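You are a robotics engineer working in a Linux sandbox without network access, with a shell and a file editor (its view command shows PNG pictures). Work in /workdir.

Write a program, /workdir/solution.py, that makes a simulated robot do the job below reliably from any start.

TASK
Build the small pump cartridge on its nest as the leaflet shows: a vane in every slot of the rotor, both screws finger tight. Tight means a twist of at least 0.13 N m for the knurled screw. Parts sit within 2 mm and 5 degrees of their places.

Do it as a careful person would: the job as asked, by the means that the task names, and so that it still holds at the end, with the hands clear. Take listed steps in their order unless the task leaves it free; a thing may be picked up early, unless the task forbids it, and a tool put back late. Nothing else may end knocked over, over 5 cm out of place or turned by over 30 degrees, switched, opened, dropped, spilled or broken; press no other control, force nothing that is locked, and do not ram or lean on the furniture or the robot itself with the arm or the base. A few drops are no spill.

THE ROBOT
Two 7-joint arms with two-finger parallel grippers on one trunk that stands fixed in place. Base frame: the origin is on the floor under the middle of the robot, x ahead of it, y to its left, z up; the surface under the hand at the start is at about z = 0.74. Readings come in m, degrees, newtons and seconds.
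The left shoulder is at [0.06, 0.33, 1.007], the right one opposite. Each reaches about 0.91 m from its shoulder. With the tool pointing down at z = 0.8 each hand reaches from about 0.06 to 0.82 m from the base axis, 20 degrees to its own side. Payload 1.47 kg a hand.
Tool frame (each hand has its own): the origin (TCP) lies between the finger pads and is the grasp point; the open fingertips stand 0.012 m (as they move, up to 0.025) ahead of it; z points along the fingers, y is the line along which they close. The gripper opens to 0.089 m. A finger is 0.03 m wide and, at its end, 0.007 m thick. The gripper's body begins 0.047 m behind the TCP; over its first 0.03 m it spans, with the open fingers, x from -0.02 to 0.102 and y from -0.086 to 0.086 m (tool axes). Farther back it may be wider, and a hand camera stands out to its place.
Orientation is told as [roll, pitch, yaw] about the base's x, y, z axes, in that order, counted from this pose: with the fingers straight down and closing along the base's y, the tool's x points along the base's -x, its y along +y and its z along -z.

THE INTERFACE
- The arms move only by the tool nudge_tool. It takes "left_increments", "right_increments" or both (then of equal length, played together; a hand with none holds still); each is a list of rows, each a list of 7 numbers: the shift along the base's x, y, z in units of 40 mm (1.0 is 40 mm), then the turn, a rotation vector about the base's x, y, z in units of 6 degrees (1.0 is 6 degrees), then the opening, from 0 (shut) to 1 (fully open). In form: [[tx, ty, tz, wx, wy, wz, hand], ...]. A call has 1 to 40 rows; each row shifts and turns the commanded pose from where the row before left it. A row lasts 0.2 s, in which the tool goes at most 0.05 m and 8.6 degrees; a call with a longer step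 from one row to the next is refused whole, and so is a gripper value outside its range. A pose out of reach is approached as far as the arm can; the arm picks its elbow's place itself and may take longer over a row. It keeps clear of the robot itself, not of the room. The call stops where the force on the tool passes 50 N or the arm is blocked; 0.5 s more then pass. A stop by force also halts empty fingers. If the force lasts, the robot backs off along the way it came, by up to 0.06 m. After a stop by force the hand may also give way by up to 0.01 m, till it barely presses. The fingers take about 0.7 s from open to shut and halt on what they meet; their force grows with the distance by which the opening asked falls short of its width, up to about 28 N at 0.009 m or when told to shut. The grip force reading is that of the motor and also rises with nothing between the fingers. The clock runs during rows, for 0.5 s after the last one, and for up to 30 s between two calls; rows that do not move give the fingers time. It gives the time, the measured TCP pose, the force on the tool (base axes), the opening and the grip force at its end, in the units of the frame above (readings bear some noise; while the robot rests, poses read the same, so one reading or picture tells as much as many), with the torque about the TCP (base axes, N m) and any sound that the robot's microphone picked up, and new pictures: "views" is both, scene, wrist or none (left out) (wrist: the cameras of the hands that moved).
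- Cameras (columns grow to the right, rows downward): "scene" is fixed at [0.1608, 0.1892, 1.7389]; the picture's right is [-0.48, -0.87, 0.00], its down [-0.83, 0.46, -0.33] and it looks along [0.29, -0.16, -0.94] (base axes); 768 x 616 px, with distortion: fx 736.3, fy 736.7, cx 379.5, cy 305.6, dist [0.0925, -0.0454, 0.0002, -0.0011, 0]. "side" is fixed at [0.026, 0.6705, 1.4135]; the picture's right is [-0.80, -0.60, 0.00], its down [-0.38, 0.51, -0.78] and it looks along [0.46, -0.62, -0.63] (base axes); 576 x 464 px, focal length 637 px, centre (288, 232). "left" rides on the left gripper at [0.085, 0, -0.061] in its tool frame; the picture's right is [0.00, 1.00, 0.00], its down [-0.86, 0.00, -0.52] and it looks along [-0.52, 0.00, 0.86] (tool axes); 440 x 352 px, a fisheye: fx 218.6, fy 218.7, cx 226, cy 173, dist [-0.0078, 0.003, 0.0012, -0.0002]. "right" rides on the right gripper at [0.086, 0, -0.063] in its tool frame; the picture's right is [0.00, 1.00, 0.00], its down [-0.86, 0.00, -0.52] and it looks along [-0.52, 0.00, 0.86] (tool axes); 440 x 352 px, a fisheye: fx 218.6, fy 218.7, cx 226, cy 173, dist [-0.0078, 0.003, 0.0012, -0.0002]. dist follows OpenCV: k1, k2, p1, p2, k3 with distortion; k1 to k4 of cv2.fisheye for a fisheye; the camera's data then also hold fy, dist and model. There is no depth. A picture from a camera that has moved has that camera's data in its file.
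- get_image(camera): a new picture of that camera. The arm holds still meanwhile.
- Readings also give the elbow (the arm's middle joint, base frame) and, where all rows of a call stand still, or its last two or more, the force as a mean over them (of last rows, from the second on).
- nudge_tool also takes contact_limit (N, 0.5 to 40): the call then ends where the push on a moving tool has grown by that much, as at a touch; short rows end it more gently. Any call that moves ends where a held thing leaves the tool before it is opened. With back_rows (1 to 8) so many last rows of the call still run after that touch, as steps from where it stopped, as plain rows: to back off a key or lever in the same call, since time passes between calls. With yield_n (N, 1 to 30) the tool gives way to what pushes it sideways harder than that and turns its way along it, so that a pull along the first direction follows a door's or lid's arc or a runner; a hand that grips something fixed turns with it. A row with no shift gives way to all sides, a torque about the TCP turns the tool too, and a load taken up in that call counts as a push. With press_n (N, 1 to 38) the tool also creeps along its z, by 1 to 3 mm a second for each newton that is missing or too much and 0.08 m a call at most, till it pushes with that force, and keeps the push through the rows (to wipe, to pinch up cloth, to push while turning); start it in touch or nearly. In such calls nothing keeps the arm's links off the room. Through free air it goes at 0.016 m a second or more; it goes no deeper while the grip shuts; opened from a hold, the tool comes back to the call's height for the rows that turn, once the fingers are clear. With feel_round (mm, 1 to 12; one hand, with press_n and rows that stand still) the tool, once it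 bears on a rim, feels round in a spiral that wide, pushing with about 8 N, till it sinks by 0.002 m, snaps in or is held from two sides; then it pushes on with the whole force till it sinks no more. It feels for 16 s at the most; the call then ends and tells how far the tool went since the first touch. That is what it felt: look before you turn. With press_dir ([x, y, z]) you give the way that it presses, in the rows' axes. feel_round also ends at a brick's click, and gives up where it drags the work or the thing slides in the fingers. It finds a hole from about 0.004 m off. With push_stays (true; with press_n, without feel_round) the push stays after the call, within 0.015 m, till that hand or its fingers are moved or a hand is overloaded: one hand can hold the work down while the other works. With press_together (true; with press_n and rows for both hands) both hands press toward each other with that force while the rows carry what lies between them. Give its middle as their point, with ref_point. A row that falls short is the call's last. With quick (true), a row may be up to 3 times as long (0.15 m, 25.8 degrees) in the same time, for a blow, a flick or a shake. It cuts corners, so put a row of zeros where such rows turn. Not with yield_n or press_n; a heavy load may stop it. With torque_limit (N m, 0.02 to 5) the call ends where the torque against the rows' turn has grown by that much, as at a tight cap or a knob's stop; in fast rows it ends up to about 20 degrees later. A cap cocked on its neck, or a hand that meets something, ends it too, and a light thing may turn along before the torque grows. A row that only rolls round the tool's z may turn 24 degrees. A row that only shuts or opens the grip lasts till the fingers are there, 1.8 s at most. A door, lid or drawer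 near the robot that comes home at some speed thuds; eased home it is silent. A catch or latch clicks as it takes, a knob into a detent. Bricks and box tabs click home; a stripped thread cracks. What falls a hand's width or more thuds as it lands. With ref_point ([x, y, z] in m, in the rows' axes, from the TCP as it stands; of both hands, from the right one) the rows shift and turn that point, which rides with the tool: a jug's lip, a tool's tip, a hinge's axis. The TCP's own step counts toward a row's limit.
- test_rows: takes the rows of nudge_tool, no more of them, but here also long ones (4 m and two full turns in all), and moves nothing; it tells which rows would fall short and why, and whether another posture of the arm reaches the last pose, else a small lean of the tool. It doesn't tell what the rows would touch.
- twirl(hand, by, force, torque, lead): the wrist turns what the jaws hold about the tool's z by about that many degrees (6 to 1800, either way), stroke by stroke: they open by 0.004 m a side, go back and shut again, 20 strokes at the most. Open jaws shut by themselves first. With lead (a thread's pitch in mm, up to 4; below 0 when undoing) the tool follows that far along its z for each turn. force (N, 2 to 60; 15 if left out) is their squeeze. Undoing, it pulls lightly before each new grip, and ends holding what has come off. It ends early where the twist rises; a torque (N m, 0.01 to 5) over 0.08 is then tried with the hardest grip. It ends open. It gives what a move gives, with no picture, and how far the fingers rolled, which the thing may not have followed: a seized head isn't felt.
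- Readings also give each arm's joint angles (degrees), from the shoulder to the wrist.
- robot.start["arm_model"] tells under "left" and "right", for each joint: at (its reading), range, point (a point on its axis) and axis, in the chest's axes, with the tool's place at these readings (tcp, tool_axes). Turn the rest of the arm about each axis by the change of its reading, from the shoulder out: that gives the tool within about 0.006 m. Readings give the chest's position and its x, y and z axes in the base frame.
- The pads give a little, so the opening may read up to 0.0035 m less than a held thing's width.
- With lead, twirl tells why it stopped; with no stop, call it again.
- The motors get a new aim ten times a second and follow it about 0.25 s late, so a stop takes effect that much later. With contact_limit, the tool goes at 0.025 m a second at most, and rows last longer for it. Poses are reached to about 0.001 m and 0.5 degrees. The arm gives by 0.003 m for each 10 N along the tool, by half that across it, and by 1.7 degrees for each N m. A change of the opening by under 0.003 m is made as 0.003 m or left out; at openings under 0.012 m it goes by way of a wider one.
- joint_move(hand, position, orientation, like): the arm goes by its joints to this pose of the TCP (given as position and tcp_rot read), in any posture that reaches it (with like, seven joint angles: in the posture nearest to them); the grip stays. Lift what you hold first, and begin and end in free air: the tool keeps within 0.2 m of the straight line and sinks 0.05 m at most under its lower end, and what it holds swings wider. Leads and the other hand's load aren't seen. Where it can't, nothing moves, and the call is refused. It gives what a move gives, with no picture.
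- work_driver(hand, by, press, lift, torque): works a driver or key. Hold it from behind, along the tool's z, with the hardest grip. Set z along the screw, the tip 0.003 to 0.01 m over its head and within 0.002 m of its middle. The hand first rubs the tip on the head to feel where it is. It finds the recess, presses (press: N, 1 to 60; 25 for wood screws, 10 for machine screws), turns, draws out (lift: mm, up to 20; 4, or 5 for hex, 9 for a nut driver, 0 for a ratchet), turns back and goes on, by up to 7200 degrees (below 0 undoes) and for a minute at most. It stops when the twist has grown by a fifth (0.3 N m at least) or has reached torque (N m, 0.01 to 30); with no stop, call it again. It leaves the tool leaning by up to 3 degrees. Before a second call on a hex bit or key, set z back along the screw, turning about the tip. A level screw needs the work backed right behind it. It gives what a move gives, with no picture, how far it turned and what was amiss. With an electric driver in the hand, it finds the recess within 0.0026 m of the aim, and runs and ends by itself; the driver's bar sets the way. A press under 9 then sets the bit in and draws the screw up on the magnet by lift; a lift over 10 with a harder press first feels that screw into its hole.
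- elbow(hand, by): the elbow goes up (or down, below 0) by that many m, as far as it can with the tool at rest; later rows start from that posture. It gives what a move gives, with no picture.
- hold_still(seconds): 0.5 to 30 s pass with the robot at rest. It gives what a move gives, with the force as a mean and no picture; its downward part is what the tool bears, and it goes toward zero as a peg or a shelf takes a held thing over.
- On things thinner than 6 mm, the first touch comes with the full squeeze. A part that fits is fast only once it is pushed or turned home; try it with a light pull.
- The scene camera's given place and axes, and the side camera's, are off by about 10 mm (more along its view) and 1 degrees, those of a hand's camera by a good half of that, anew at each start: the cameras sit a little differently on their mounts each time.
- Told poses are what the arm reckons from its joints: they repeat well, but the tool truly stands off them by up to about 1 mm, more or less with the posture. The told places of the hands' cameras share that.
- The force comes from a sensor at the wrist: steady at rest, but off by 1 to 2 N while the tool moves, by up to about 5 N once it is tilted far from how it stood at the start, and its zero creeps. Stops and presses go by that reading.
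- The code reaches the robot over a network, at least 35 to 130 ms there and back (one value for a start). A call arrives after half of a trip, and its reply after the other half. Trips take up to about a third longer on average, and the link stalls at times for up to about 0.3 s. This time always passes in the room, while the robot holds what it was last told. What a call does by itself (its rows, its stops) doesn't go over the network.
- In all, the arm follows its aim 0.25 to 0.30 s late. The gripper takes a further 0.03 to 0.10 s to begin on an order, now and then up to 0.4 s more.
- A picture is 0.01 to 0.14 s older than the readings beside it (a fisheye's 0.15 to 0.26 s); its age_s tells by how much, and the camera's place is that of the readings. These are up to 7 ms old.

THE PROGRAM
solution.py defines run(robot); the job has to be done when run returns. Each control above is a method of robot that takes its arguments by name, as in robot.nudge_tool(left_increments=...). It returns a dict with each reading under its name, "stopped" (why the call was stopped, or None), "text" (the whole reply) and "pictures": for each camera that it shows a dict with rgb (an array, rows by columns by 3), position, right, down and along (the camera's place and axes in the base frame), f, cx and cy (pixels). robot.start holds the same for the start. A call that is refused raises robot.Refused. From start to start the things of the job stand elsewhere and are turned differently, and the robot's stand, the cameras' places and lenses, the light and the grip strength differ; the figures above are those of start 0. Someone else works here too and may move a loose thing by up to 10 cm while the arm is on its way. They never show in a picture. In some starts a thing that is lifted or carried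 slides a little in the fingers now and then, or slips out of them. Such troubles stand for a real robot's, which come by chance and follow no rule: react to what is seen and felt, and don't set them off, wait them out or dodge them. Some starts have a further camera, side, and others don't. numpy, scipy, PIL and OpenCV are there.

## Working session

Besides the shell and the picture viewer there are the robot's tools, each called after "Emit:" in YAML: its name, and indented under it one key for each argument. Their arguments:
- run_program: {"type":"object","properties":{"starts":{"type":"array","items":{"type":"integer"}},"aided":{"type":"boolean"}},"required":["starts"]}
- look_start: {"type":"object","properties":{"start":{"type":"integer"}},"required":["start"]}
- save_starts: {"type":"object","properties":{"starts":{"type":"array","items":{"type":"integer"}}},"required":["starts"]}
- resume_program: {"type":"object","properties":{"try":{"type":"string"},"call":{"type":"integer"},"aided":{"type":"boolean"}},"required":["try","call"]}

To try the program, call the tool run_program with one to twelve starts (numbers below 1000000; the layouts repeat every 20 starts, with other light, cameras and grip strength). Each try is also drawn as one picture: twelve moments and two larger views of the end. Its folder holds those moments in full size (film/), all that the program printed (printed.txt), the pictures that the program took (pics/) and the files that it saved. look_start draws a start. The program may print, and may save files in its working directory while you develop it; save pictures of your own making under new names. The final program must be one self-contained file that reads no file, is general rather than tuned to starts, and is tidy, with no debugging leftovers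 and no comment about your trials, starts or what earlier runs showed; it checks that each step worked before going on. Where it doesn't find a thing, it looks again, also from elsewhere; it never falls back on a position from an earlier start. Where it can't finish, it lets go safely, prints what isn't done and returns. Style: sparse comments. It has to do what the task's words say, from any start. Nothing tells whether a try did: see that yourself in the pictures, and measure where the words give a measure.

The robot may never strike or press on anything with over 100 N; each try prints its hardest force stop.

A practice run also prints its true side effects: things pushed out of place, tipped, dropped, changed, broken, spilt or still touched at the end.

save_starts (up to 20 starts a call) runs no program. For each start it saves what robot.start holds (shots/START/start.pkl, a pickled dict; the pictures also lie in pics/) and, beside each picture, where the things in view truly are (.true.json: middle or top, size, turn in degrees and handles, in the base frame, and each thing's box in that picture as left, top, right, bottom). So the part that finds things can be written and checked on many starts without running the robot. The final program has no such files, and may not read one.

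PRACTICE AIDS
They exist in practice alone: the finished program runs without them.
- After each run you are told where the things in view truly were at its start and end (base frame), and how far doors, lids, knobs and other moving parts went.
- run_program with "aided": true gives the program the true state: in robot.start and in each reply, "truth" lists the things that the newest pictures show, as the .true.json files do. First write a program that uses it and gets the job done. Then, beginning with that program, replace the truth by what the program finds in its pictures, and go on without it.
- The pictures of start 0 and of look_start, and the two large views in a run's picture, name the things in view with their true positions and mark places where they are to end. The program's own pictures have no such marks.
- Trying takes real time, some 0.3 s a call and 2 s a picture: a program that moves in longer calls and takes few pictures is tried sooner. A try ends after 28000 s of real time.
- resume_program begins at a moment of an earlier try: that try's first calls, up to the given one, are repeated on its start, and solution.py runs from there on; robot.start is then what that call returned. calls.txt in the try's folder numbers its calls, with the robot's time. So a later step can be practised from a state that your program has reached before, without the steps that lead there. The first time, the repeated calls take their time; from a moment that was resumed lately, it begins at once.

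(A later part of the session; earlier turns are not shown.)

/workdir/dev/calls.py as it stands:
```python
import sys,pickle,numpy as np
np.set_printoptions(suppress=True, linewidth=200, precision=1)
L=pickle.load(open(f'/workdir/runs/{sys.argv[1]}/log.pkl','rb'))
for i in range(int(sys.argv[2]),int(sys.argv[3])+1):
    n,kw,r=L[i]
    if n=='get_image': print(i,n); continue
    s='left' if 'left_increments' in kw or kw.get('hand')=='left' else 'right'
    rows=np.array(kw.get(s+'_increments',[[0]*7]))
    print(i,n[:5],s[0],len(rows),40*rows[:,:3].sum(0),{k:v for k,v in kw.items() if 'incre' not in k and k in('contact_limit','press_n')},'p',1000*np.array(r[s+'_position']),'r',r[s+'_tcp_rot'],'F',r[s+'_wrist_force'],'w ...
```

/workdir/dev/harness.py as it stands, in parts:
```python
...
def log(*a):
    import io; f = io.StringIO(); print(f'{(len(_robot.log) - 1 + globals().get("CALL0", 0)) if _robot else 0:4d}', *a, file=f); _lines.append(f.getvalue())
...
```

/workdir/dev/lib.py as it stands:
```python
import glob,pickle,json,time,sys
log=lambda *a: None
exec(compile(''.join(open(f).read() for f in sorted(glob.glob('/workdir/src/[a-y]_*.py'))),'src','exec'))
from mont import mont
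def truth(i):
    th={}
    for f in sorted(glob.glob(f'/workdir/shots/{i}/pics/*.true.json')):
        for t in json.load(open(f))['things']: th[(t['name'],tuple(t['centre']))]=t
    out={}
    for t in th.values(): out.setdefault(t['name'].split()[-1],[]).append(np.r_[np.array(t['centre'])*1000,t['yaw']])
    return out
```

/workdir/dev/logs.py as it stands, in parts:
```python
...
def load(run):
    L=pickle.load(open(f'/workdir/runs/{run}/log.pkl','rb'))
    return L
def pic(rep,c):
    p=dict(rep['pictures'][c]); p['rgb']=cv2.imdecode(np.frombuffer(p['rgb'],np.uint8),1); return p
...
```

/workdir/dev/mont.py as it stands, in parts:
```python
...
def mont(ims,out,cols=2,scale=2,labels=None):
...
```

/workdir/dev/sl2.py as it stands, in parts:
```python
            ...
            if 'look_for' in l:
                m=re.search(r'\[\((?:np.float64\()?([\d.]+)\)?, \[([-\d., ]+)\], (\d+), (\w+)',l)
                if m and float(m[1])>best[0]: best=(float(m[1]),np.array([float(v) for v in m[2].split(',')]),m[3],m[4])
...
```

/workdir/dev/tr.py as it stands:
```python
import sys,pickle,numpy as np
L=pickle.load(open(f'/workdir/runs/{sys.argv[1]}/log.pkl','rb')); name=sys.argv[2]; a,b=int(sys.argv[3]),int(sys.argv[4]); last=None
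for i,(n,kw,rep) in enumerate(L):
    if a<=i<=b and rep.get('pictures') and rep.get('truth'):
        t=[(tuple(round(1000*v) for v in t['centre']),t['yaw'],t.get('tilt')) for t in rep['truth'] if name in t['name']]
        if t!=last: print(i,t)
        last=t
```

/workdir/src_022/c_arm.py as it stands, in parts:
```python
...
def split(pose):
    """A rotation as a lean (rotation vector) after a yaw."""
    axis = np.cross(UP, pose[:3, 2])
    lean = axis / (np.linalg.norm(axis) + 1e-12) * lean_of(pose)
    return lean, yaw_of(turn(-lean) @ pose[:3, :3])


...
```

View /workdir/v/a.png

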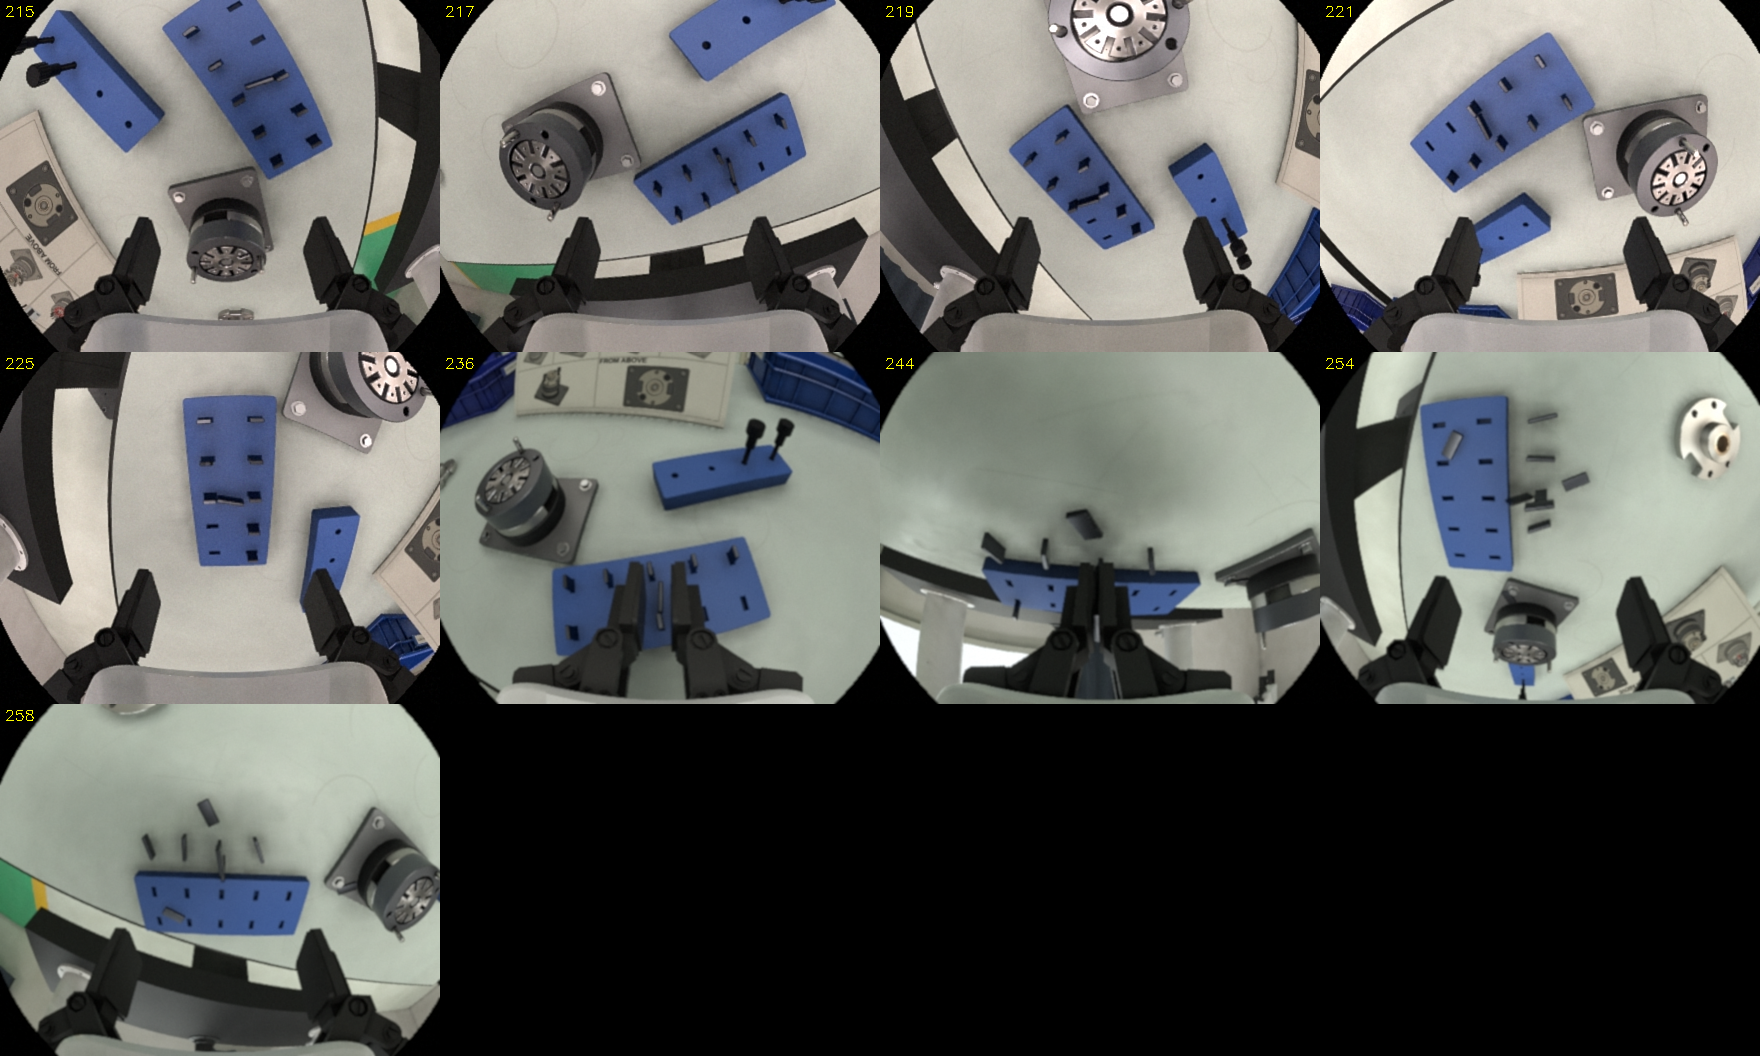

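```bash
cd /workdir; sed -n '/# drop/,$p' runs/023_start5/log.txt | sed 's/np.float64//g' | grep -v "locate\|measure\|push\|truth\|over\|down\|seated\|grip\|swing" | cut -c1-170 | awk '$1<720 || ($1>1060 && $1<1300)' | head -150; python3 dev/tr.py 023_start5 dowel 60 720
```

```text
  70 # drop dowel 9 [615.  49.  54.]
  70 TROUBLE the dowel slipped out (test)
  71 # hunt dowel t 164.5
  79 look_for [615.62  48.71] [(0.33, [673.0, -39.0, 22.0], 90, False), (0.29, [674.0, -39.0, 22.0], 89, False), (0.26, [676.0, -43.0, 26.0], 90, False)]
  89 look_for [672.96 -39.45] [(0.22, [671.0, -41.0, 24.0], 87, False), (0.22, [671.0, -41.0, 23.0], 87, False), (0.21, [671.0, -41.0, 24.0], 87, False)]
  97 look_for [640.75 -13.8 ] [(0.34, [590.0, -5.0, 8.0], 77, False), (0.33, [589.0, -6.0, 9.0], 74, False), (0.24, [760.0, 69.0, 29.0], 2, False)]
 107 look_for [589.58  -4.72] [(0.19, [575.0, -12.0, 15.0], 82, False), (0.18, [582.0, -20.0, 15.0], 89, False), (0.16, [571.0, -11.0, 3.0], 90, False)]
 118 look_for [640.75 137.6 ] [(0.18, [751.0, 100.0, 27.0], 90, False), (0.17, [751.0, 97.0, 27.0], 90, False), (0.15, [613.0, 74.0, 41.0], 90, False)]
 126 look_for [522.35 -13.8 ] [(0.44, [590.0, -3.0, 10.0], 78, False), (0.39, [589.0, -3.0, 10.0], 78, False), (0.22, [585.0, -21.0, 16.0], 90, False)]
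 134 look_for [522.35 137.6 ] [(0.2, [598.0, 28.0, 11.0], 90, False), (0.19, [598.0, 32.0, 11.0], 90, False), (0.17, [599.0, 41.0, 11.0], 90, False)]
 145 look_for [759.15 -13.8 ] [(0.23, [673.0, -40.0, 26.0], 90, False), (0.22, [673.0, -40.0, 26.0], 90, False), (0.2, [673.0, -40.0, 25.0], 86, False)]
 156 look_for [759.15 137.6 ] [(0.14, [638.0, 13.0, 43.0], 90, False), (0.14, [631.0, 12.0, 43.0], 92, False), (0.14, [632.0, 13.0, 43.0], 90, False)]
 167 look_for [ 640.75 -165.2 ] [(0.23, [549.0, -142.0, 16.0], 90, False), (0.21, [550.0, -142.0, 16.0], 90, False), (0.2, [549.0, -142.0, 15.0], 90, False)]
 175 look_for [ 522.35 -165.2 ] [(0.23, [539.0, -174.0, 16.0], 90, False), (0.23, [539.0, -174.0, 16.0], 90, False), (0.23, [539.0, -174.0, 16.0], 90, False)]
 186 look_for [640.75 289.  ] [(0.18, [520.0, 384.0, 27.0], 90, False), (0.15, [522.0, 384.0, 27.0], 92, False), (0.15, [521.0, 382.0, 27.0], 90, False)]
 197 look_for [ 759.15 -165.2 ] [(0.22, [839.0, -81.0, 3.0], 90, False), (0.22, [748.0, -183.0, 26.0], 90, False), (0.21, [748.0, -183.0, 26.0], 90, False)]
 208 look_for [522.35 289.  ] [(0.11, [474.0, 374.0, 27.0], 90, False), (0.1, [474.0, 373.0, 27.0], 94, False), (0.1, [476.0, 366.0, 27.0], 90, False)]
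 216 look_for [759.15 289.  ] [(0.25, [849.0, 164.0, 3.0], 90, False), (0.25, [849.0, 167.0, 3.0], 90, False), (0.24, [849.0, 167.0, 3.0], 90, False)]
 224 look_for [640.75 440.4 ] [(0.18, [698.0, 366.0, 11.0], 77, False), (0.16, [701.0, 366.0, 3.0], 90, False), (0.16, [698.0, 365.0, 15.0], 90, False)]
 232 look_for [522.35 440.4 ] [(0.1, [455.0, 362.0, 28.0], 0, False), (0.08, [476.0, 403.0, 27.0], 90, False), (0.08, [513.0, 363.0, 27.0], 90, False)]
 240 look_for [759.15 440.4 ] [(0.17, [706.0, 338.0, 15.0], 90, False), (0.16, [707.0, 336.0, 15.0], 90, False), (0.16, [698.0, 368.0, 3.0], 90, False)]
 240 TROUBLE postponed the dowel is nowhere to be seen
 240 # advance dowel t None
 240 plan dowel ('right', 8.3, 'w', 6, 'lean', 0, 0, 'room', 14.5, 12.5, 'wind', 83, 33, 'plate', [616.0, 50.0])
 250 # drop dowel 6 [622.  38.  80.]
 250 TROUBLE the dowel slipped out (test)
 251 # hunt dowel t 748.6
 259 look_for [621.34  38.67] [(0.54, [648.0, -38.0, 7.0], 79, False), (0.48, [647.0, -39.0, 7.0], 78, False), (0.33, [647.0, -47.0, 3.0], 90, False)]
 269 look_for [647.64 -38.3 ] [(0.42, [647.0, -38.0, 8.0], 79, False), (0.4, [647.0, -40.0, 8.0], 76, False), (0.33, [648.0, -44.0, 3.0], 90, False)]
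 279 look_for [673.83 -39.24] [(0.44, [647.0, -39.0, 8.0], 76, False), (0.42, [647.0, -38.0, 8.0], 78, False), (0.42, [647.0, -38.0, 7.0], 79, False)]
 279 found [([0.648, -0.038, 0.748], -19.0, 79)]
 279 # advance dowel t None
 279 plan dowel ('right', 19.3, 'w', 6, 'lean', 0, 0, 'room', 4.3, 20.0, 'wind', 126, 157, None, [536.0, 72.0])
 281 spot 0.37 -0.0 [-0.39 -0.19  0.  ]
 296 # hunt dowel t 863.2
 304 look_for [547.35  94.61] [((0.5), [545.0, 95.0, 3.0], 90, False), ((0.5), [545.0, 95.0, 3.0], 90, False), ((0.49), [545.0, 95.0, 3.0], 85, False)]
 314 look_for [545.23  95.22] [((0.51), [546.0, 95.0, 3.0], 90, False), ((0.5), [546.0, 95.0, 3.0], 90, False), ((0.5), [546.0, 95.0, 3.0], 90, False)]
 324 look_for [589.87  -3.74] [((0.3), [592.0, -9.0, 11.0], 90, False), ((0.25), [592.0, -9.0, 10.0], 85, False), ((0.18), [574.0, -8.0, 3.0], 90, False)]
 324 found [([0.546, 0.095, 0.743], -25.0, 90)]
 324 # advance dowel t None
 324 plan dowel ('left', 29.2, 'w', 6, 'lean', 63, 27, 'room', 1.6, 20.0, 'wind', 89, 60, 'plate', [616.0, 48.0])
 329 spot 0.62 -1.7 [-0.31 -0.76 -0.  ]
 332 floor False 0.25199498427798517 [-0.3 -1.5  0.1]
 340 gauge -0.6943998582685253
 348 # hunt dowel t None
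 356 look_for [615.62  48.71] [(0.44, [590.0, -4.0, 10.0], 78, False), (0.29, [589.0, -5.0, 10.0], 77, False), (0.29, [675.0, -38.0, 22.0], 89, False)]
 366 look_for [590.35  -4.32] [(0.39, [589.0, -4.0, 9.0], 72, False), (0.37, [590.0, -3.0, 10.0], 74, False), (0.21, [574.0, -11.0, 15.0], 82, False)]
 374 look_for [640.75 -13.8 ] [(0.45, [589.0, -5.0, 10.0], 72, False), (0.37, [591.0, -4.0, 11.0], 76, False), (0.29, [730.0, 84.0, 28.0], 0, False)]
 382 look_for [640.75 137.6 ] [(0.18, [622.0, 40.0, 56.0], 49, False), (0.17, [729.0, 103.0, 27.0], 4, False), (0.16, [610.0, 48.0, 67.0], 3, False)]
 390 look_for [522.35 -13.8 ] [(0.49, [590.0, -3.0, 10.0], 78, False), (0.36, [592.0, -7.0, 11.0], 90, False), (0.3, [609.0, 51.0, 68.0], 0, False)]
 400 look_for [609.1   51.29] [(0.22, [617.0, 48.0, 67.0], 3, False), (0.21, [612.0, 45.0, 64.0], 3, False), (0.2, [611.0, 56.0, 64.0], 1, False)]
 408 look_for [522.35 137.6 ] [(0.33, [639.0, 41.0, 58.0], 52, False), (0.32, [609.0, 59.0, 66.0], 4, False), (0.25, [609.0, 59.0, 68.0], 5, False)]
 418 look_for [638.74  41.04] [(0.18, [610.0, 48.0, 63.0], 0, False), (0.17, [610.0, 49.0, 67.0], 3, False), (0.15, [610.0, 49.0, 68.0], 0, False)]
 429 look_for [759.15 -13.8 ] [(0.21, [674.0, -40.0, 22.0], 90, False), (0.21, [682.0, -35.0, 24.0], 59, False), (0.21, [673.0, -39.0, 26.0], 90, False)]
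 440 look_for [759.15 137.6 ] [(0.16, [704.0, 13.0, 3.0], 90, False), (0.16, [695.0, 50.0, 40.0], 87, False), (0.14, [704.0, 13.0, 3.0], 91, False)]
 451 look_for [ 640.75 -165.2 ] [(0.24, [550.0, -142.0, 16.0], 90, False), (0.24, [550.0, -142.0, 16.0], 90, False), (0.23, [539.0, -174.0, 16.0], 90, False)]
 459 look_for [ 522.35 -165.2 ] [(0.22, [539.0, -174.0, 15.0], 90, False), (0.22, [538.0, -174.0, 16.0], 90, False), (0.22, [538.0, -174.0, 16.0], 90, False)]
 470 look_for [640.75 289.  ] [(0.16, [519.0, 384.0, 26.0], 88, False), (0.16, [520.0, 383.0, 27.0], 90, False), (0.15, [520.0, 383.0, 27.0], 90, False)]
 481 look_for [ 759.15 -165.2 ] [(0.21, [845.0, -88.0, 28.0], 1, False), (0.21, [845.0, -89.0, 27.0], 2, False), (0.2, [747.0, -183.0, 23.0], 90, False)]
 492 look_for [522.35 289.  ] [(0.1, [476.0, 366.0, 27.0], 90, False), (0.09, [455.0, 230.0, 28.0], 0, False), (0.06, [455.0, 226.0, 26.0], 3, False)]
 500 look_for [759.15 289.  ] [(0.22, [845.0, 175.0, 5.0], 86, False), (0.21, [848.0, 173.0, 3.0], 90, False), (0.21, [848.0, 168.0, 3.0], 90, False)]
 508 look_for [640.75 440.4 ] [(0.17, [540.0, 424.0, 3.0], 90, False), (0.16, [541.0, 423.0, 3.0], 90, False), (0.16, [697.0, 365.0, 15.0], 90, False)]
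 516 look_for [522.35 440.4 ] [(0.1, [455.0, 353.0, 28.0], 0, False), (0.09, [450.0, 330.0, 28.0], 4, False), (0.07, [499.0, 427.0, 27.0], 90, False)]
 524 look_for [759.15 440.4 ] [(0.18, [701.0, 366.0, 3.0], 90, False), (0.18, [702.0, 366.0, 3.0], 90, False), (0.17, [699.0, 367.0, 3.0], 90, False)]
 524 found [([0.59, -0.005, 0.748], 60.0, 103)]
 524 # advance dowel t None
 524 plan dowel ('left', 32.4, 'w', 6, 'lean', 0, 0, 'room', 4.1, 20.0, 'wind', 234, 269, None, [542.0, 199.0])
 526 spot 0.38 -0.4 [ 1.42 -0.92 -0.  ]
 530 TROUBLE the dowel is not in the fingers
 530 # hunt dowel t 1565.7
 538 look_for [588.79  -4.13] [((0.45), [590.0, -5.0, 9.0], 74, False), ((0.37), [589.0, -5.0, 8.0], 73, False), ((0.3), [671.0, -40.0, 22.0], 90, False)]
 548 look_for [589.6  -5. ] [((0.39), [590.0, -5.0, 10.0], 78, False), ((0.38), [589.0, -6.0, 9.0], 81, False), ((0.18), [597.0, 22.0, 3.0], 90, False)]
 561 look_for [670.61 -39.85] [((0.23), [671.0, -41.0, 23.0], 87, False), ((0.15), [679.0, -43.0, 26.0], 90, False), ((0.15), [679.0, -43.0, 26.0], 90, False)]
 569 look_for [640.75 -13.8 ] [((0.43), [590.0, -7.0, 10.0], 77, False), ((0.35), [590.0, -7.0, 9.0], 75, False), ((0.33), [747.0, 75.0, 28.0], 0, False)]
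 582 look_for [747.04  74.67] [((0.18), [762.0, 97.0, 27.0], 90, False), ((0.15), [766.0, 97.0, 27.0], 90, False), ((0.15), [764.0, 100.0, 27.0], 90, False)]
 590 look_for [522.35 -13.8 ] [((0.29), [596.0, -5.0, 11.0], 90, False), ((0.28), [610.0, 52.0, 65.0], 2, False), ((0.26), [610.0, 52.0, 68.0], 3, False)]
 598 look_for [640.75 137.6 ] [((0.19), [730.0, 107.0, 23.0], 0, False), ((0.19), [755.0, 102.0, 27.0], 90, False), ((0.17), [622.0, 39.0, 54.0], 61, False)]
 606 look_for [522.35 137.6 ] [((0.26), [597.0, 28.0, 11.0], 90, False), ((0.25), [629.0, 33.0, 57.0], 50, False), ((0.2), [612.0, 64.0, 63.0], 0, False)]
 617 look_for [ 640.75 -165.2 ] [((0.22), [549.0, -142.0, 16.0], 90, False), ((0.21), [550.0, -142.0, 16.0], 90, False), ((0.21), [539.0, -174.0, 16.0], 90, False)]
 625 look_for [759.15 -13.8 ] [((0.24), [673.0, -40.0, 26.0], 90, False), ((0.23), [673.0, -40.0, 26.0], 90, False), ((0.23), [673.0, -40.0, 26.0], 90, False)]
 633 look_for [ 522.35 -165.2 ] [((0.2), [539.0, -174.0, 15.0], 90, False), ((0.2), [539.0, -174.0, 15.0], 91, False), ((0.2), [539.0, -174.0, 16.0], 90, False)]
 644 look_for [759.15 137.6 ] [((0.21), [633.0, 54.0, 74.0], 76, False), ((0.14), [766.0, 109.0, 27.0], 90, False), ((0.14), [693.0, 64.0, 38.0], 89, False)]
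 655 look_for [ 759.15 -165.2 ] [((0.2), [839.0, -81.0, 5.0], 96, False), ((0.19), [861.0, -138.0, 3.0], 85, False), ((0.18), [840.0, -80.0, 3.0], 90, False)]
 666 look_for [640.75 289.  ] [((0.17), [522.0, 384.0, 27.0], 90, False), ((0.16), [518.0, 381.0, 27.0], 90, False), ((0.16), [522.0, 384.0, 27.0], 90, False)]
 674 look_for [522.35 289.  ] [((0.16), [456.0, 213.0, 26.0], 5, False), ((0.12), [455.0, 213.0, 28.0], 0, False), ((0.11), [454.0, 213.0, 23.0], 0, False)]
 682 look_for [759.15 289.  ] [((0.2), [842.0, 177.0, 3.0], 90, False), ((0.2), [842.0, 178.0, 3.0], 90, False), ((0.19), [874.0, 200.0, 3.0], 90, False)]
 690 look_for [640.75 440.4 ] [((0.15), [698.0, 365.0, 12.0], 85, False), ((0.15), [698.0, 366.0, 12.0], 85, False), ((0.14), [697.0, 365.0, 3.0], 90, False)]
 698 look_for [522.35 440.4 ] [((0.13), [455.0, 447.0, 28.0], 0, False), ((0.12), [450.0, 450.0, 24.0], 4, False), ((0.12), [454.0, 529.0, 24.0], 5, False)]
 708 look_for [759.15 440.4 ] [((0.2), [704.0, 364.0, 13.0], 81, False), ((0.18), [716.0, 356.0, 9.0], 75, False), ((0.18), [707.0, 337.0, 21.0], 72, False)]
 708 found [([0.59, -0.006, 0.748], 100.0, 103)]
 708 # advance dowel t None
 708 plan dowel ('left', 42.7, 'w', 6, 'lean', 25, 25, 'room', 2.9, 11.5, 'wind', 61, 91, None, [536.0, 71.0])
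 710 spot 0.57 -2.7 [ 0.19 -0.14 -0.  ]
1064 # drop screw 9 [676.  24.  91.]
1064 TROUBLE the screw slipped out (test)
1065 # hunt screw t 2748.3
1076 look_for [675.88  24.17] [(0.7, [692.0, 3.0, 15.0], 101, False), (0.69, [692.0, 3.0, 15.0], 101, False), (0.69, [692.0, 3.0, 15.0], 101, False)]
1076 found []
1076 # advance screw t None
1076 way out right [59.09 10.42  0.  ] room 5 lean 15.000000000000018 at [ 12.   -0.  -24.3]
1083 # hunt screw t 2812.8
1094 look_for [691.62   3.26] [((0.69), [692.0, 4.0, 15.0], 101, False), ((0.69), [692.0, 4.0, 15.0], 102, False), ((0.69), [692.0, 4.0, 15.0], 101, False)]
1094 found []
1094 # advance screw t None
1094 way out right [59.09 10.42  0.  ] room 5 lean 15.000000000000018 at [ 12.    0.  -24.3]
1101 # hunt screw t 2876.8
1112 look_for [691.74   3.83] [((0.64), [692.0, 4.0, 15.0], 101, False), ((0.63), [692.0, 4.0, 15.0], 101, False), ((0.63), [692.0, 4.0, 15.0], 101, False)]
1112 found []
1112 # advance screw t None
1112 way out right [59.09 10.42  0.  ] room 5 lean 15.000000000000018 at [ 12.    0.  -24.3]
1119 # hunt screw t 2940.8
1130 look_for [691.97   4.01] [((0.61), [692.0, 4.0, 15.0], 101, False), ((0.61), [692.0, 4.0, 15.0], 101, False), ((0.61), [692.0, 4.0, 15.0], 101, False)]
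1130 found []
1130 # advance screw t None
1130 way out right [59.09 10.42  0.  ] room 5 lean 15.000000000000018 at [ 12.    0.  -24.3]
1137 # hunt screw t 3008.4
1148 look_for [692.21   4.05] [((0.56), [692.0, 4.0, 14.0], 101, False), ((0.56), [692.0, 4.0, 14.0], 101, False), ((0.47), [693.0, 5.0, 20.0], 110, False)]
1158 look_for [692.49   4.28] [((0.54), [692.0, 4.0, 14.0], 101, False), ((0.54), [692.0, 4.0, 14.0], 101, False), ((0.4), [696.0, 5.0, 14.0], 100, False)]
1158 found []
1158 # advance screw t None
1158 way out right [59.09 10.42  0.  ] room 5 lean 15.000000000000018 at [ 12.    0.  -24.3]
1165 # hunt screw t 3105.4
1166 STOP refused it found no way there; nothing moved
1176 look_for [692.33   4.08] [((0.53), [692.0, 4.0, 15.0], 101, False), ((0.53), [692.0, 4.0, 15.0], 101, False), ((0.53), [692.0, 4.0, 15.0], 101, False)]
1186 look_for [692.46   4.07] [((0.51), [692.0, 4.0, 14.0], 101, False), ((0.39), [697.0, 6.0, 14.0], 100, False), ((0.28), [693.0, 7.0, 15.0], 83, False)]
1186 found []
1186 # advance screw t None
1186 way out right [59.09 10.42  0.  ] room 5 lean 15.000000000000018 at [ 12.    0.  -24.3]
1193 # hunt screw t 3201.6
1204 look_for [692.49   4.19] [((0.49), [693.0, 5.0, 15.0], 101, False), ((0.49), [693.0, 5.0, 15.0], 101, False), ((0.49), [693.0, 5.0, 15.0], 101, False)]
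1214 look_for [692.92   4.55] [((0.48), [693.0, 5.0, 15.0], 101, False), ((0.44), [696.0, 6.0, 14.0], 100, False), ((0.23), [681.0, 2.0, 15.0], 83, False)]
1214 found []
1214 # advance screw t None
1214 way out right [59.09 10.42  0.  ] room 5 lean 15.000000000000018 at [-12.    0.  -24.3]
1221 # hunt screw t 3292.7
1232 look_for [692.94   4.71] [((0.43), [694.0, 5.0, 14.0], 100, False), ((0.43), [694.0, 5.0, 14.0], 100, False), ((0.43), [694.0, 5.0, 14.0], 100, False)]
1242 look_for [693.84   4.6 ] [((0.45), [694.0, 5.0, 15.0], 100, False), ((0.43), [697.0, 6.0, 14.0], 100, False), ((0.43), [695.0, 5.0, 15.0], 97, False)]
1242 found []
1242 # advance screw t None
1242 way out right [59.09 10.42  0.  ] room 5 lean 15.000000000000018 at [-12.    0.  -24.3]
1249 # hunt screw t 3379.4
1261 look_for [693.91   4.81] [((0.51), [695.0, 5.0, 14.0], 100, False), ((0.51), [695.0, 5.0, 14.0], 100, False), ((0.51), [695.0, 5.0, 14.0], 100, False)]
1271 look_for [694.91   5.06] [((0.52), [695.0, 5.0, 15.0], 100, False), ((0.39), [699.0, 6.0, 14.0], 99, False), ((0.34), [695.0, 4.0, 10.0], 90, False)]
1271 found []
1271 # advance screw t None
1271 way out right [59.09 10.42  0.  ] room 5 lean 15.000000000000018 at [-12.    0.  -24.3]
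1278 # hunt screw t 3470.8
1289 look_for [694.78   5.26] [((0.76), [696.0, 3.0, 11.0], 94, False), ((0.76), [696.0, 3.0, 11.0], 94, False), ((0.76), [696.0, 3.0, 11.0], 94, False)]
1289 found []
1289 # advance screw t None
63 [((683, -57, 771), -62.0, 0), ((702, -93, 771), -62.0, 0)]
73 [((590, -5, 748), 60.0, 103), ((701, -93, 771), -62.0, 0)]
253 [((590, -5, 748), 60.0, 103), ((648, -38, 748), -19.0, 79)]
287 [((590, -5, 748), 60.0, 103), ((546, 95, 763), -38.0, 79)]
298 [((590, -5, 748), 60.0, 103), ((546, 95, 743), -25.0, 90)]
336 [((590, -5, 748), 60.0, 103), ((615, 49, 822), -134.0, 0)]
348 [((590, -5, 748), 60.0, 103), ((615, 50, 797), -135.0, 0)]
532 [((590, -6, 748), 100.0, 103), ((615, 50, 797), -135.0, 0)]
716 [((548, 96, 761), 133.0, 103), ((615, 50, 797), -135.0, 0)]
```

```bash
cd /workdir; python3 - <<'P'
import pickle,numpy as np,glob,collections
out=collections.defaultdict(list)
for d in sorted(glob.glob('runs/02[23]_*')):
    L=pickle.load(open(d+'/log.pkl','rb')); name=None
    for l in open(d+'/log.txt'):
        w=l.split()
        if len(w)>2 and w[1]=='plan': name=w[2]
        if len(w)>2 and w[1]=='grip':
            i=int(w[0]); n,kw,r=L[i]; s='left' if 'left_increments' in kw else 'right'
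            j=i
            while L[j][0]!='get_image': j-=1
            a=L[j-1][2]; b=L[i+1][2]
            if L[i+1][0]=='nudge_tool' and s+'_wrist_force' in a: out[name].append((round(b[s+'_wrist_force'][2]-a[s+'_wrist_force'][2],1),d[5:],i))
for k,v in out.items():
    v.sort(); print(k,len(v),v[:4],v[len(v)//2],v[-3:])
P
grep -h "measure dowel" runs/02[23]_*/log.txt | awk '{print $4, (NF>8)}' | sort | awk '{a[$2]=a[$2]" "$1} END {for (k in a) print k, substr(a[k],1,200)}'
```

```text
plate 27 [(-5.6, '022_start27', 41), (-5.5, '023_start11', 42), (-5.5, '023_start14', 45), (-5.4, '022_start36', 46)] (-5.2, '023_start13', 42) [(-4.9, '022_start30', 41), (-4.9, '022_start35', 40), (-4.6, '022_start28', 42)]
dowel 67 [(-0.8, '022_start32', 71), (-0.7, '023_start13', 85), (-0.5, '022_start26', 62), (-0.5, '022_start27', 68)] (-0.2, '023_start10', 102) [(0.2, '023_start14', 179), (0.2, '023_start15', 107), (2.3, '023_start5', 529)]
ring 26 [(-5.7, '023_start13', 147), (-5.6, '023_start2', 213), (-5.5, '022_start32', 129), (-5.4, '022_start36', 127)] (-5.1, '023_start10', 185) [(-4.8, '022_start33', 117), (-4.8, '023_start15', 317), (-4.7, '022_start30', 131)]
rotor 26 [(-3.4, '022_start35', 156), (-3.3, '023_start13', 171), (-3.3, '023_start9', 225), (-3.2, '022_start32', 152)] (-3.0, '022_start36', 150) [(-2.8, '022_start33', 136), (-2.8, '023_start14', 275), (0.1, '023_start10', 241)]
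vane 270 [(-1.9, '023_start13', 240), (-0.8, '022_start32', 235), (-0.7, '022_start26', 165), (-0.7, '022_start27', 294)] (-0.2, '023_start11', 317) [(0.4, '022_start28', 405), (0.5, '022_start33', 295), (2.2, '023_start13', 736)]
cover 24 [(-6.0, '023_start0', 445), (-5.9, '022_start27', 331), (-5.9, '022_start30', 553), (-5.9, '023_start14', 579)] (-5.5, '023_start1', 357) [(-5.2, '022_start30', 536), (-5.1, '022_start36', 338), (-5.1, '023_start1', 340)]
screw 52 [(-0.9, '023_start9', 611), (-0.8, '022_start32', 378), (-0.8, '023_start0', 491), (-0.8, '023_start10', 718)] (-0.5, '022_start31', 377) [(-0.3, '023_start1', 413), (-0.2, '022_start28', 505), (-0.1, '023_start10', 641)]
0  0.45 0.5 0.5 0.52 0.52 0.52 0.55 0.55 0.57 0.57 0.59 0.59 0.59 0.61 0.61 0.61 0.64 0.64 0.64 0.66 0.66 0.68 0.68 0.68 0.68 0.75 0.75 0.75 0.77 0.77 0.77 0.8 0.84 0.89
1  0.41 0.45 0.5 0.52 0.52 0.52 0.52 0.55 0.55 0.55 0.59 0.61 0.61 0.64 0.64 0.64 0.64 0.66 0.66 0.66 0.68 0.68 0.68 0.68 0.7 0.7 0.7 0.73 0.75 0.75 0.75 0.75 0.77 0.77 0.77 0.8 0.8 0.8 0.82 0.82 0.82 0
```

```bash
cd /workdir; awk '$1>=1076 && $1<=1102 || $1>=1270 && $1<=1300' runs/023_start5/log.txt | sed 's/np.float64//g' | grep -v locate | cut -c1-170; python3 dev/calls.py 023_start5 1077 1084 | cut -c1-200; cd dev; python3 - <<'P'
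from logs import *
L=load('023_start5')
js=[j for j in list(range(1066,1077))+list(range(99,108)) if L[j][0]=='get_image'][:8]
ims=[np.ascontiguousarray(pic(L[j][2],L[j][1]['camera'])['rgb'][...,::-1]) for j in js]
mont(ims,'/workdir/v/a.png',4,1.0,[str(j) for j in js])
P
```

```text
1076 look_for [675.88  24.17] [(0.7, [692.0, 3.0, 15.0], 101, False), (0.69, [692.0, 3.0, 15.0], 101, False), (0.69, [692.0, 3.0, 15.0], 101, False)]
1076 found []
1076 # advance screw t None
1076 way out right [59.09 10.42  0.  ] room 5 lean 15.000000000000018 at [ 12.   -0.  -24.3]
1078 swing left [-56. -25.  -1. 136.  -0.  69. -56.] 0.6
1079 swing right [ 12.  35.  16.  79.   3.  58. 128.] 0.4
1083 # hunt screw t 2812.8
1085 swing right [-55. -25.  -1. 136.  -0.  69. -56.] 0.7
1086 swing left [ 29.  52.  -3.  46.   2.  82. 135.] 1.0
1094 look_for [691.62   3.26] [((0.69), [692.0, 4.0, 15.0], 101, False), ((0.69), [692.0, 4.0, 15.0], 102, False), ((0.69), [692.0, 4.0, 15.0], 101, False)]
1094 found []
1094 # advance screw t None
1094 way out right [59.09 10.42  0.  ] room 5 lean 15.000000000000018 at [ 12.    0.  -24.3]
1096 swing left [-56. -25.  -1. 136.  -0.  69. -57.] 0.5
1097 swing right [ 12.  35.  16.  79.   3.  57. 128.] 0.5
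1101 # hunt screw t 2876.8
1271 look_for [694.91   5.06] [((0.52), [695.0, 5.0, 15.0], 100, False), ((0.39), [699.0, 6.0, 14.0], 99, False), ((0.34), [695.0, 4.0, 10.0], 90, False)]
1271 found []
1271 # advance screw t None
1271 way out right [59.09 10.42  0.  ] room 5 lean 15.000000000000018 at [-12.    0.  -24.3]
1273 swing left [-56. -25.  -1. 136.  -0.  69. -56.] 0.5
1274 swing right [ 11.  41.  18.  70.   2.  65. -66.] 1.3
1278 # hunt screw t 3470.8
1280 swing right [-56. -25.  -1. 136.  -0.  70. -56.] 1.0
1281 swing left [  26.   53.    2.   44.   -2.   83. -135.] 0.8
1289 look_for [694.78   5.26] [((0.76), [696.0, 3.0, 11.0], 94, False), ((0.76), [696.0, 3.0, 11.0], 94, False), ((0.76), [696.0, 3.0, 11.0], 94, False)]
1289 found []
1289 # advance screw t None
1289 way out left [59.09 10.42  0.  ] room 5 lean 21.999999999999996 at [ 13.    0.  -24.3]
1292 touch 1.700735816440556 [ 0.2 -0.2  0.5]
1293 press 1.6007358164405332 [ 1.1 -0.2  2.5]
1294 dragged [59.53  8.84  1.2 ] [-1.2 -0.5  2.2]
1295 # hunt screw t 3532.9
1077 nudge l 4 [ 0.   0.  64.9] {} p [679.7  14.5 930. ] r [-0.1, -0.1, -71.2] F [-0.2, 0.7, -0.6] w 88.8 j [40, 59, -37, 38, 31, 88, 126] 
1078 joint l 1 [0 0 0] {} p [250.  619.4 999.6] r [-0.1, 0.0, 180.0] F [0.0, 0.7, -0.7] w 88.8 j [-56, -25, -1, 136, 0, 69, -56] 
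1079 joint r 1 [0 0 0] {} p [657.2 -25.8 930.4] r [-0.1, -14.9, 75.0] F [1.1, 0.8, 0.2] w 30.4 j [12, 35, 16, 79, 3, 58, 128] 
1080 nudge r 11 [   0.1   -0.1 -122. ] {} p [656.9 -26.7 808.5] r [0.0, -14.9, 75.0] F [1.0, 0.8, -0.3] w 0.0 j [12, 44, 16, 86, 1, 42, 127] 
1081 nudge r 5 [  0.2   0.4 -19.1] {} p [657.7 -26.4 788.6] r [0.0, -14.9, 75.0] F [1.3, 1.1, 0.2] w 0.0 j [12, 46, 16, 86, 1, 40, 126] 
1082 nudge r 11 [-0.1  0.2 -9.7] {'contact_limit': 2.5} p [657.5 -26.2 779.1] r [-0.1, -14.9, 75.0] F [0.9, 1.2, 0.0] w 0.0 j [12, 47, 15, 86, 1, 39, 126] 
1083 nudge r 6 [ 0.  0. 25.] {} p [657.3 -26.2 803.5] r [-0.1, -14.9, 75.0] F [0.9, 0.9, -0.3] w 0.0 j [12, 44, 15, 86, 2, 42, 126] 
1084 nudge r 6 [  0.    0.  125.8] {} p [657.6 -26.  929.8] r [0.2, -15.1, 74.9] F [1.2, 1.1, 0.3] w 0.0 j [12, 35, 15, 78, 3, 58, 128] 
```

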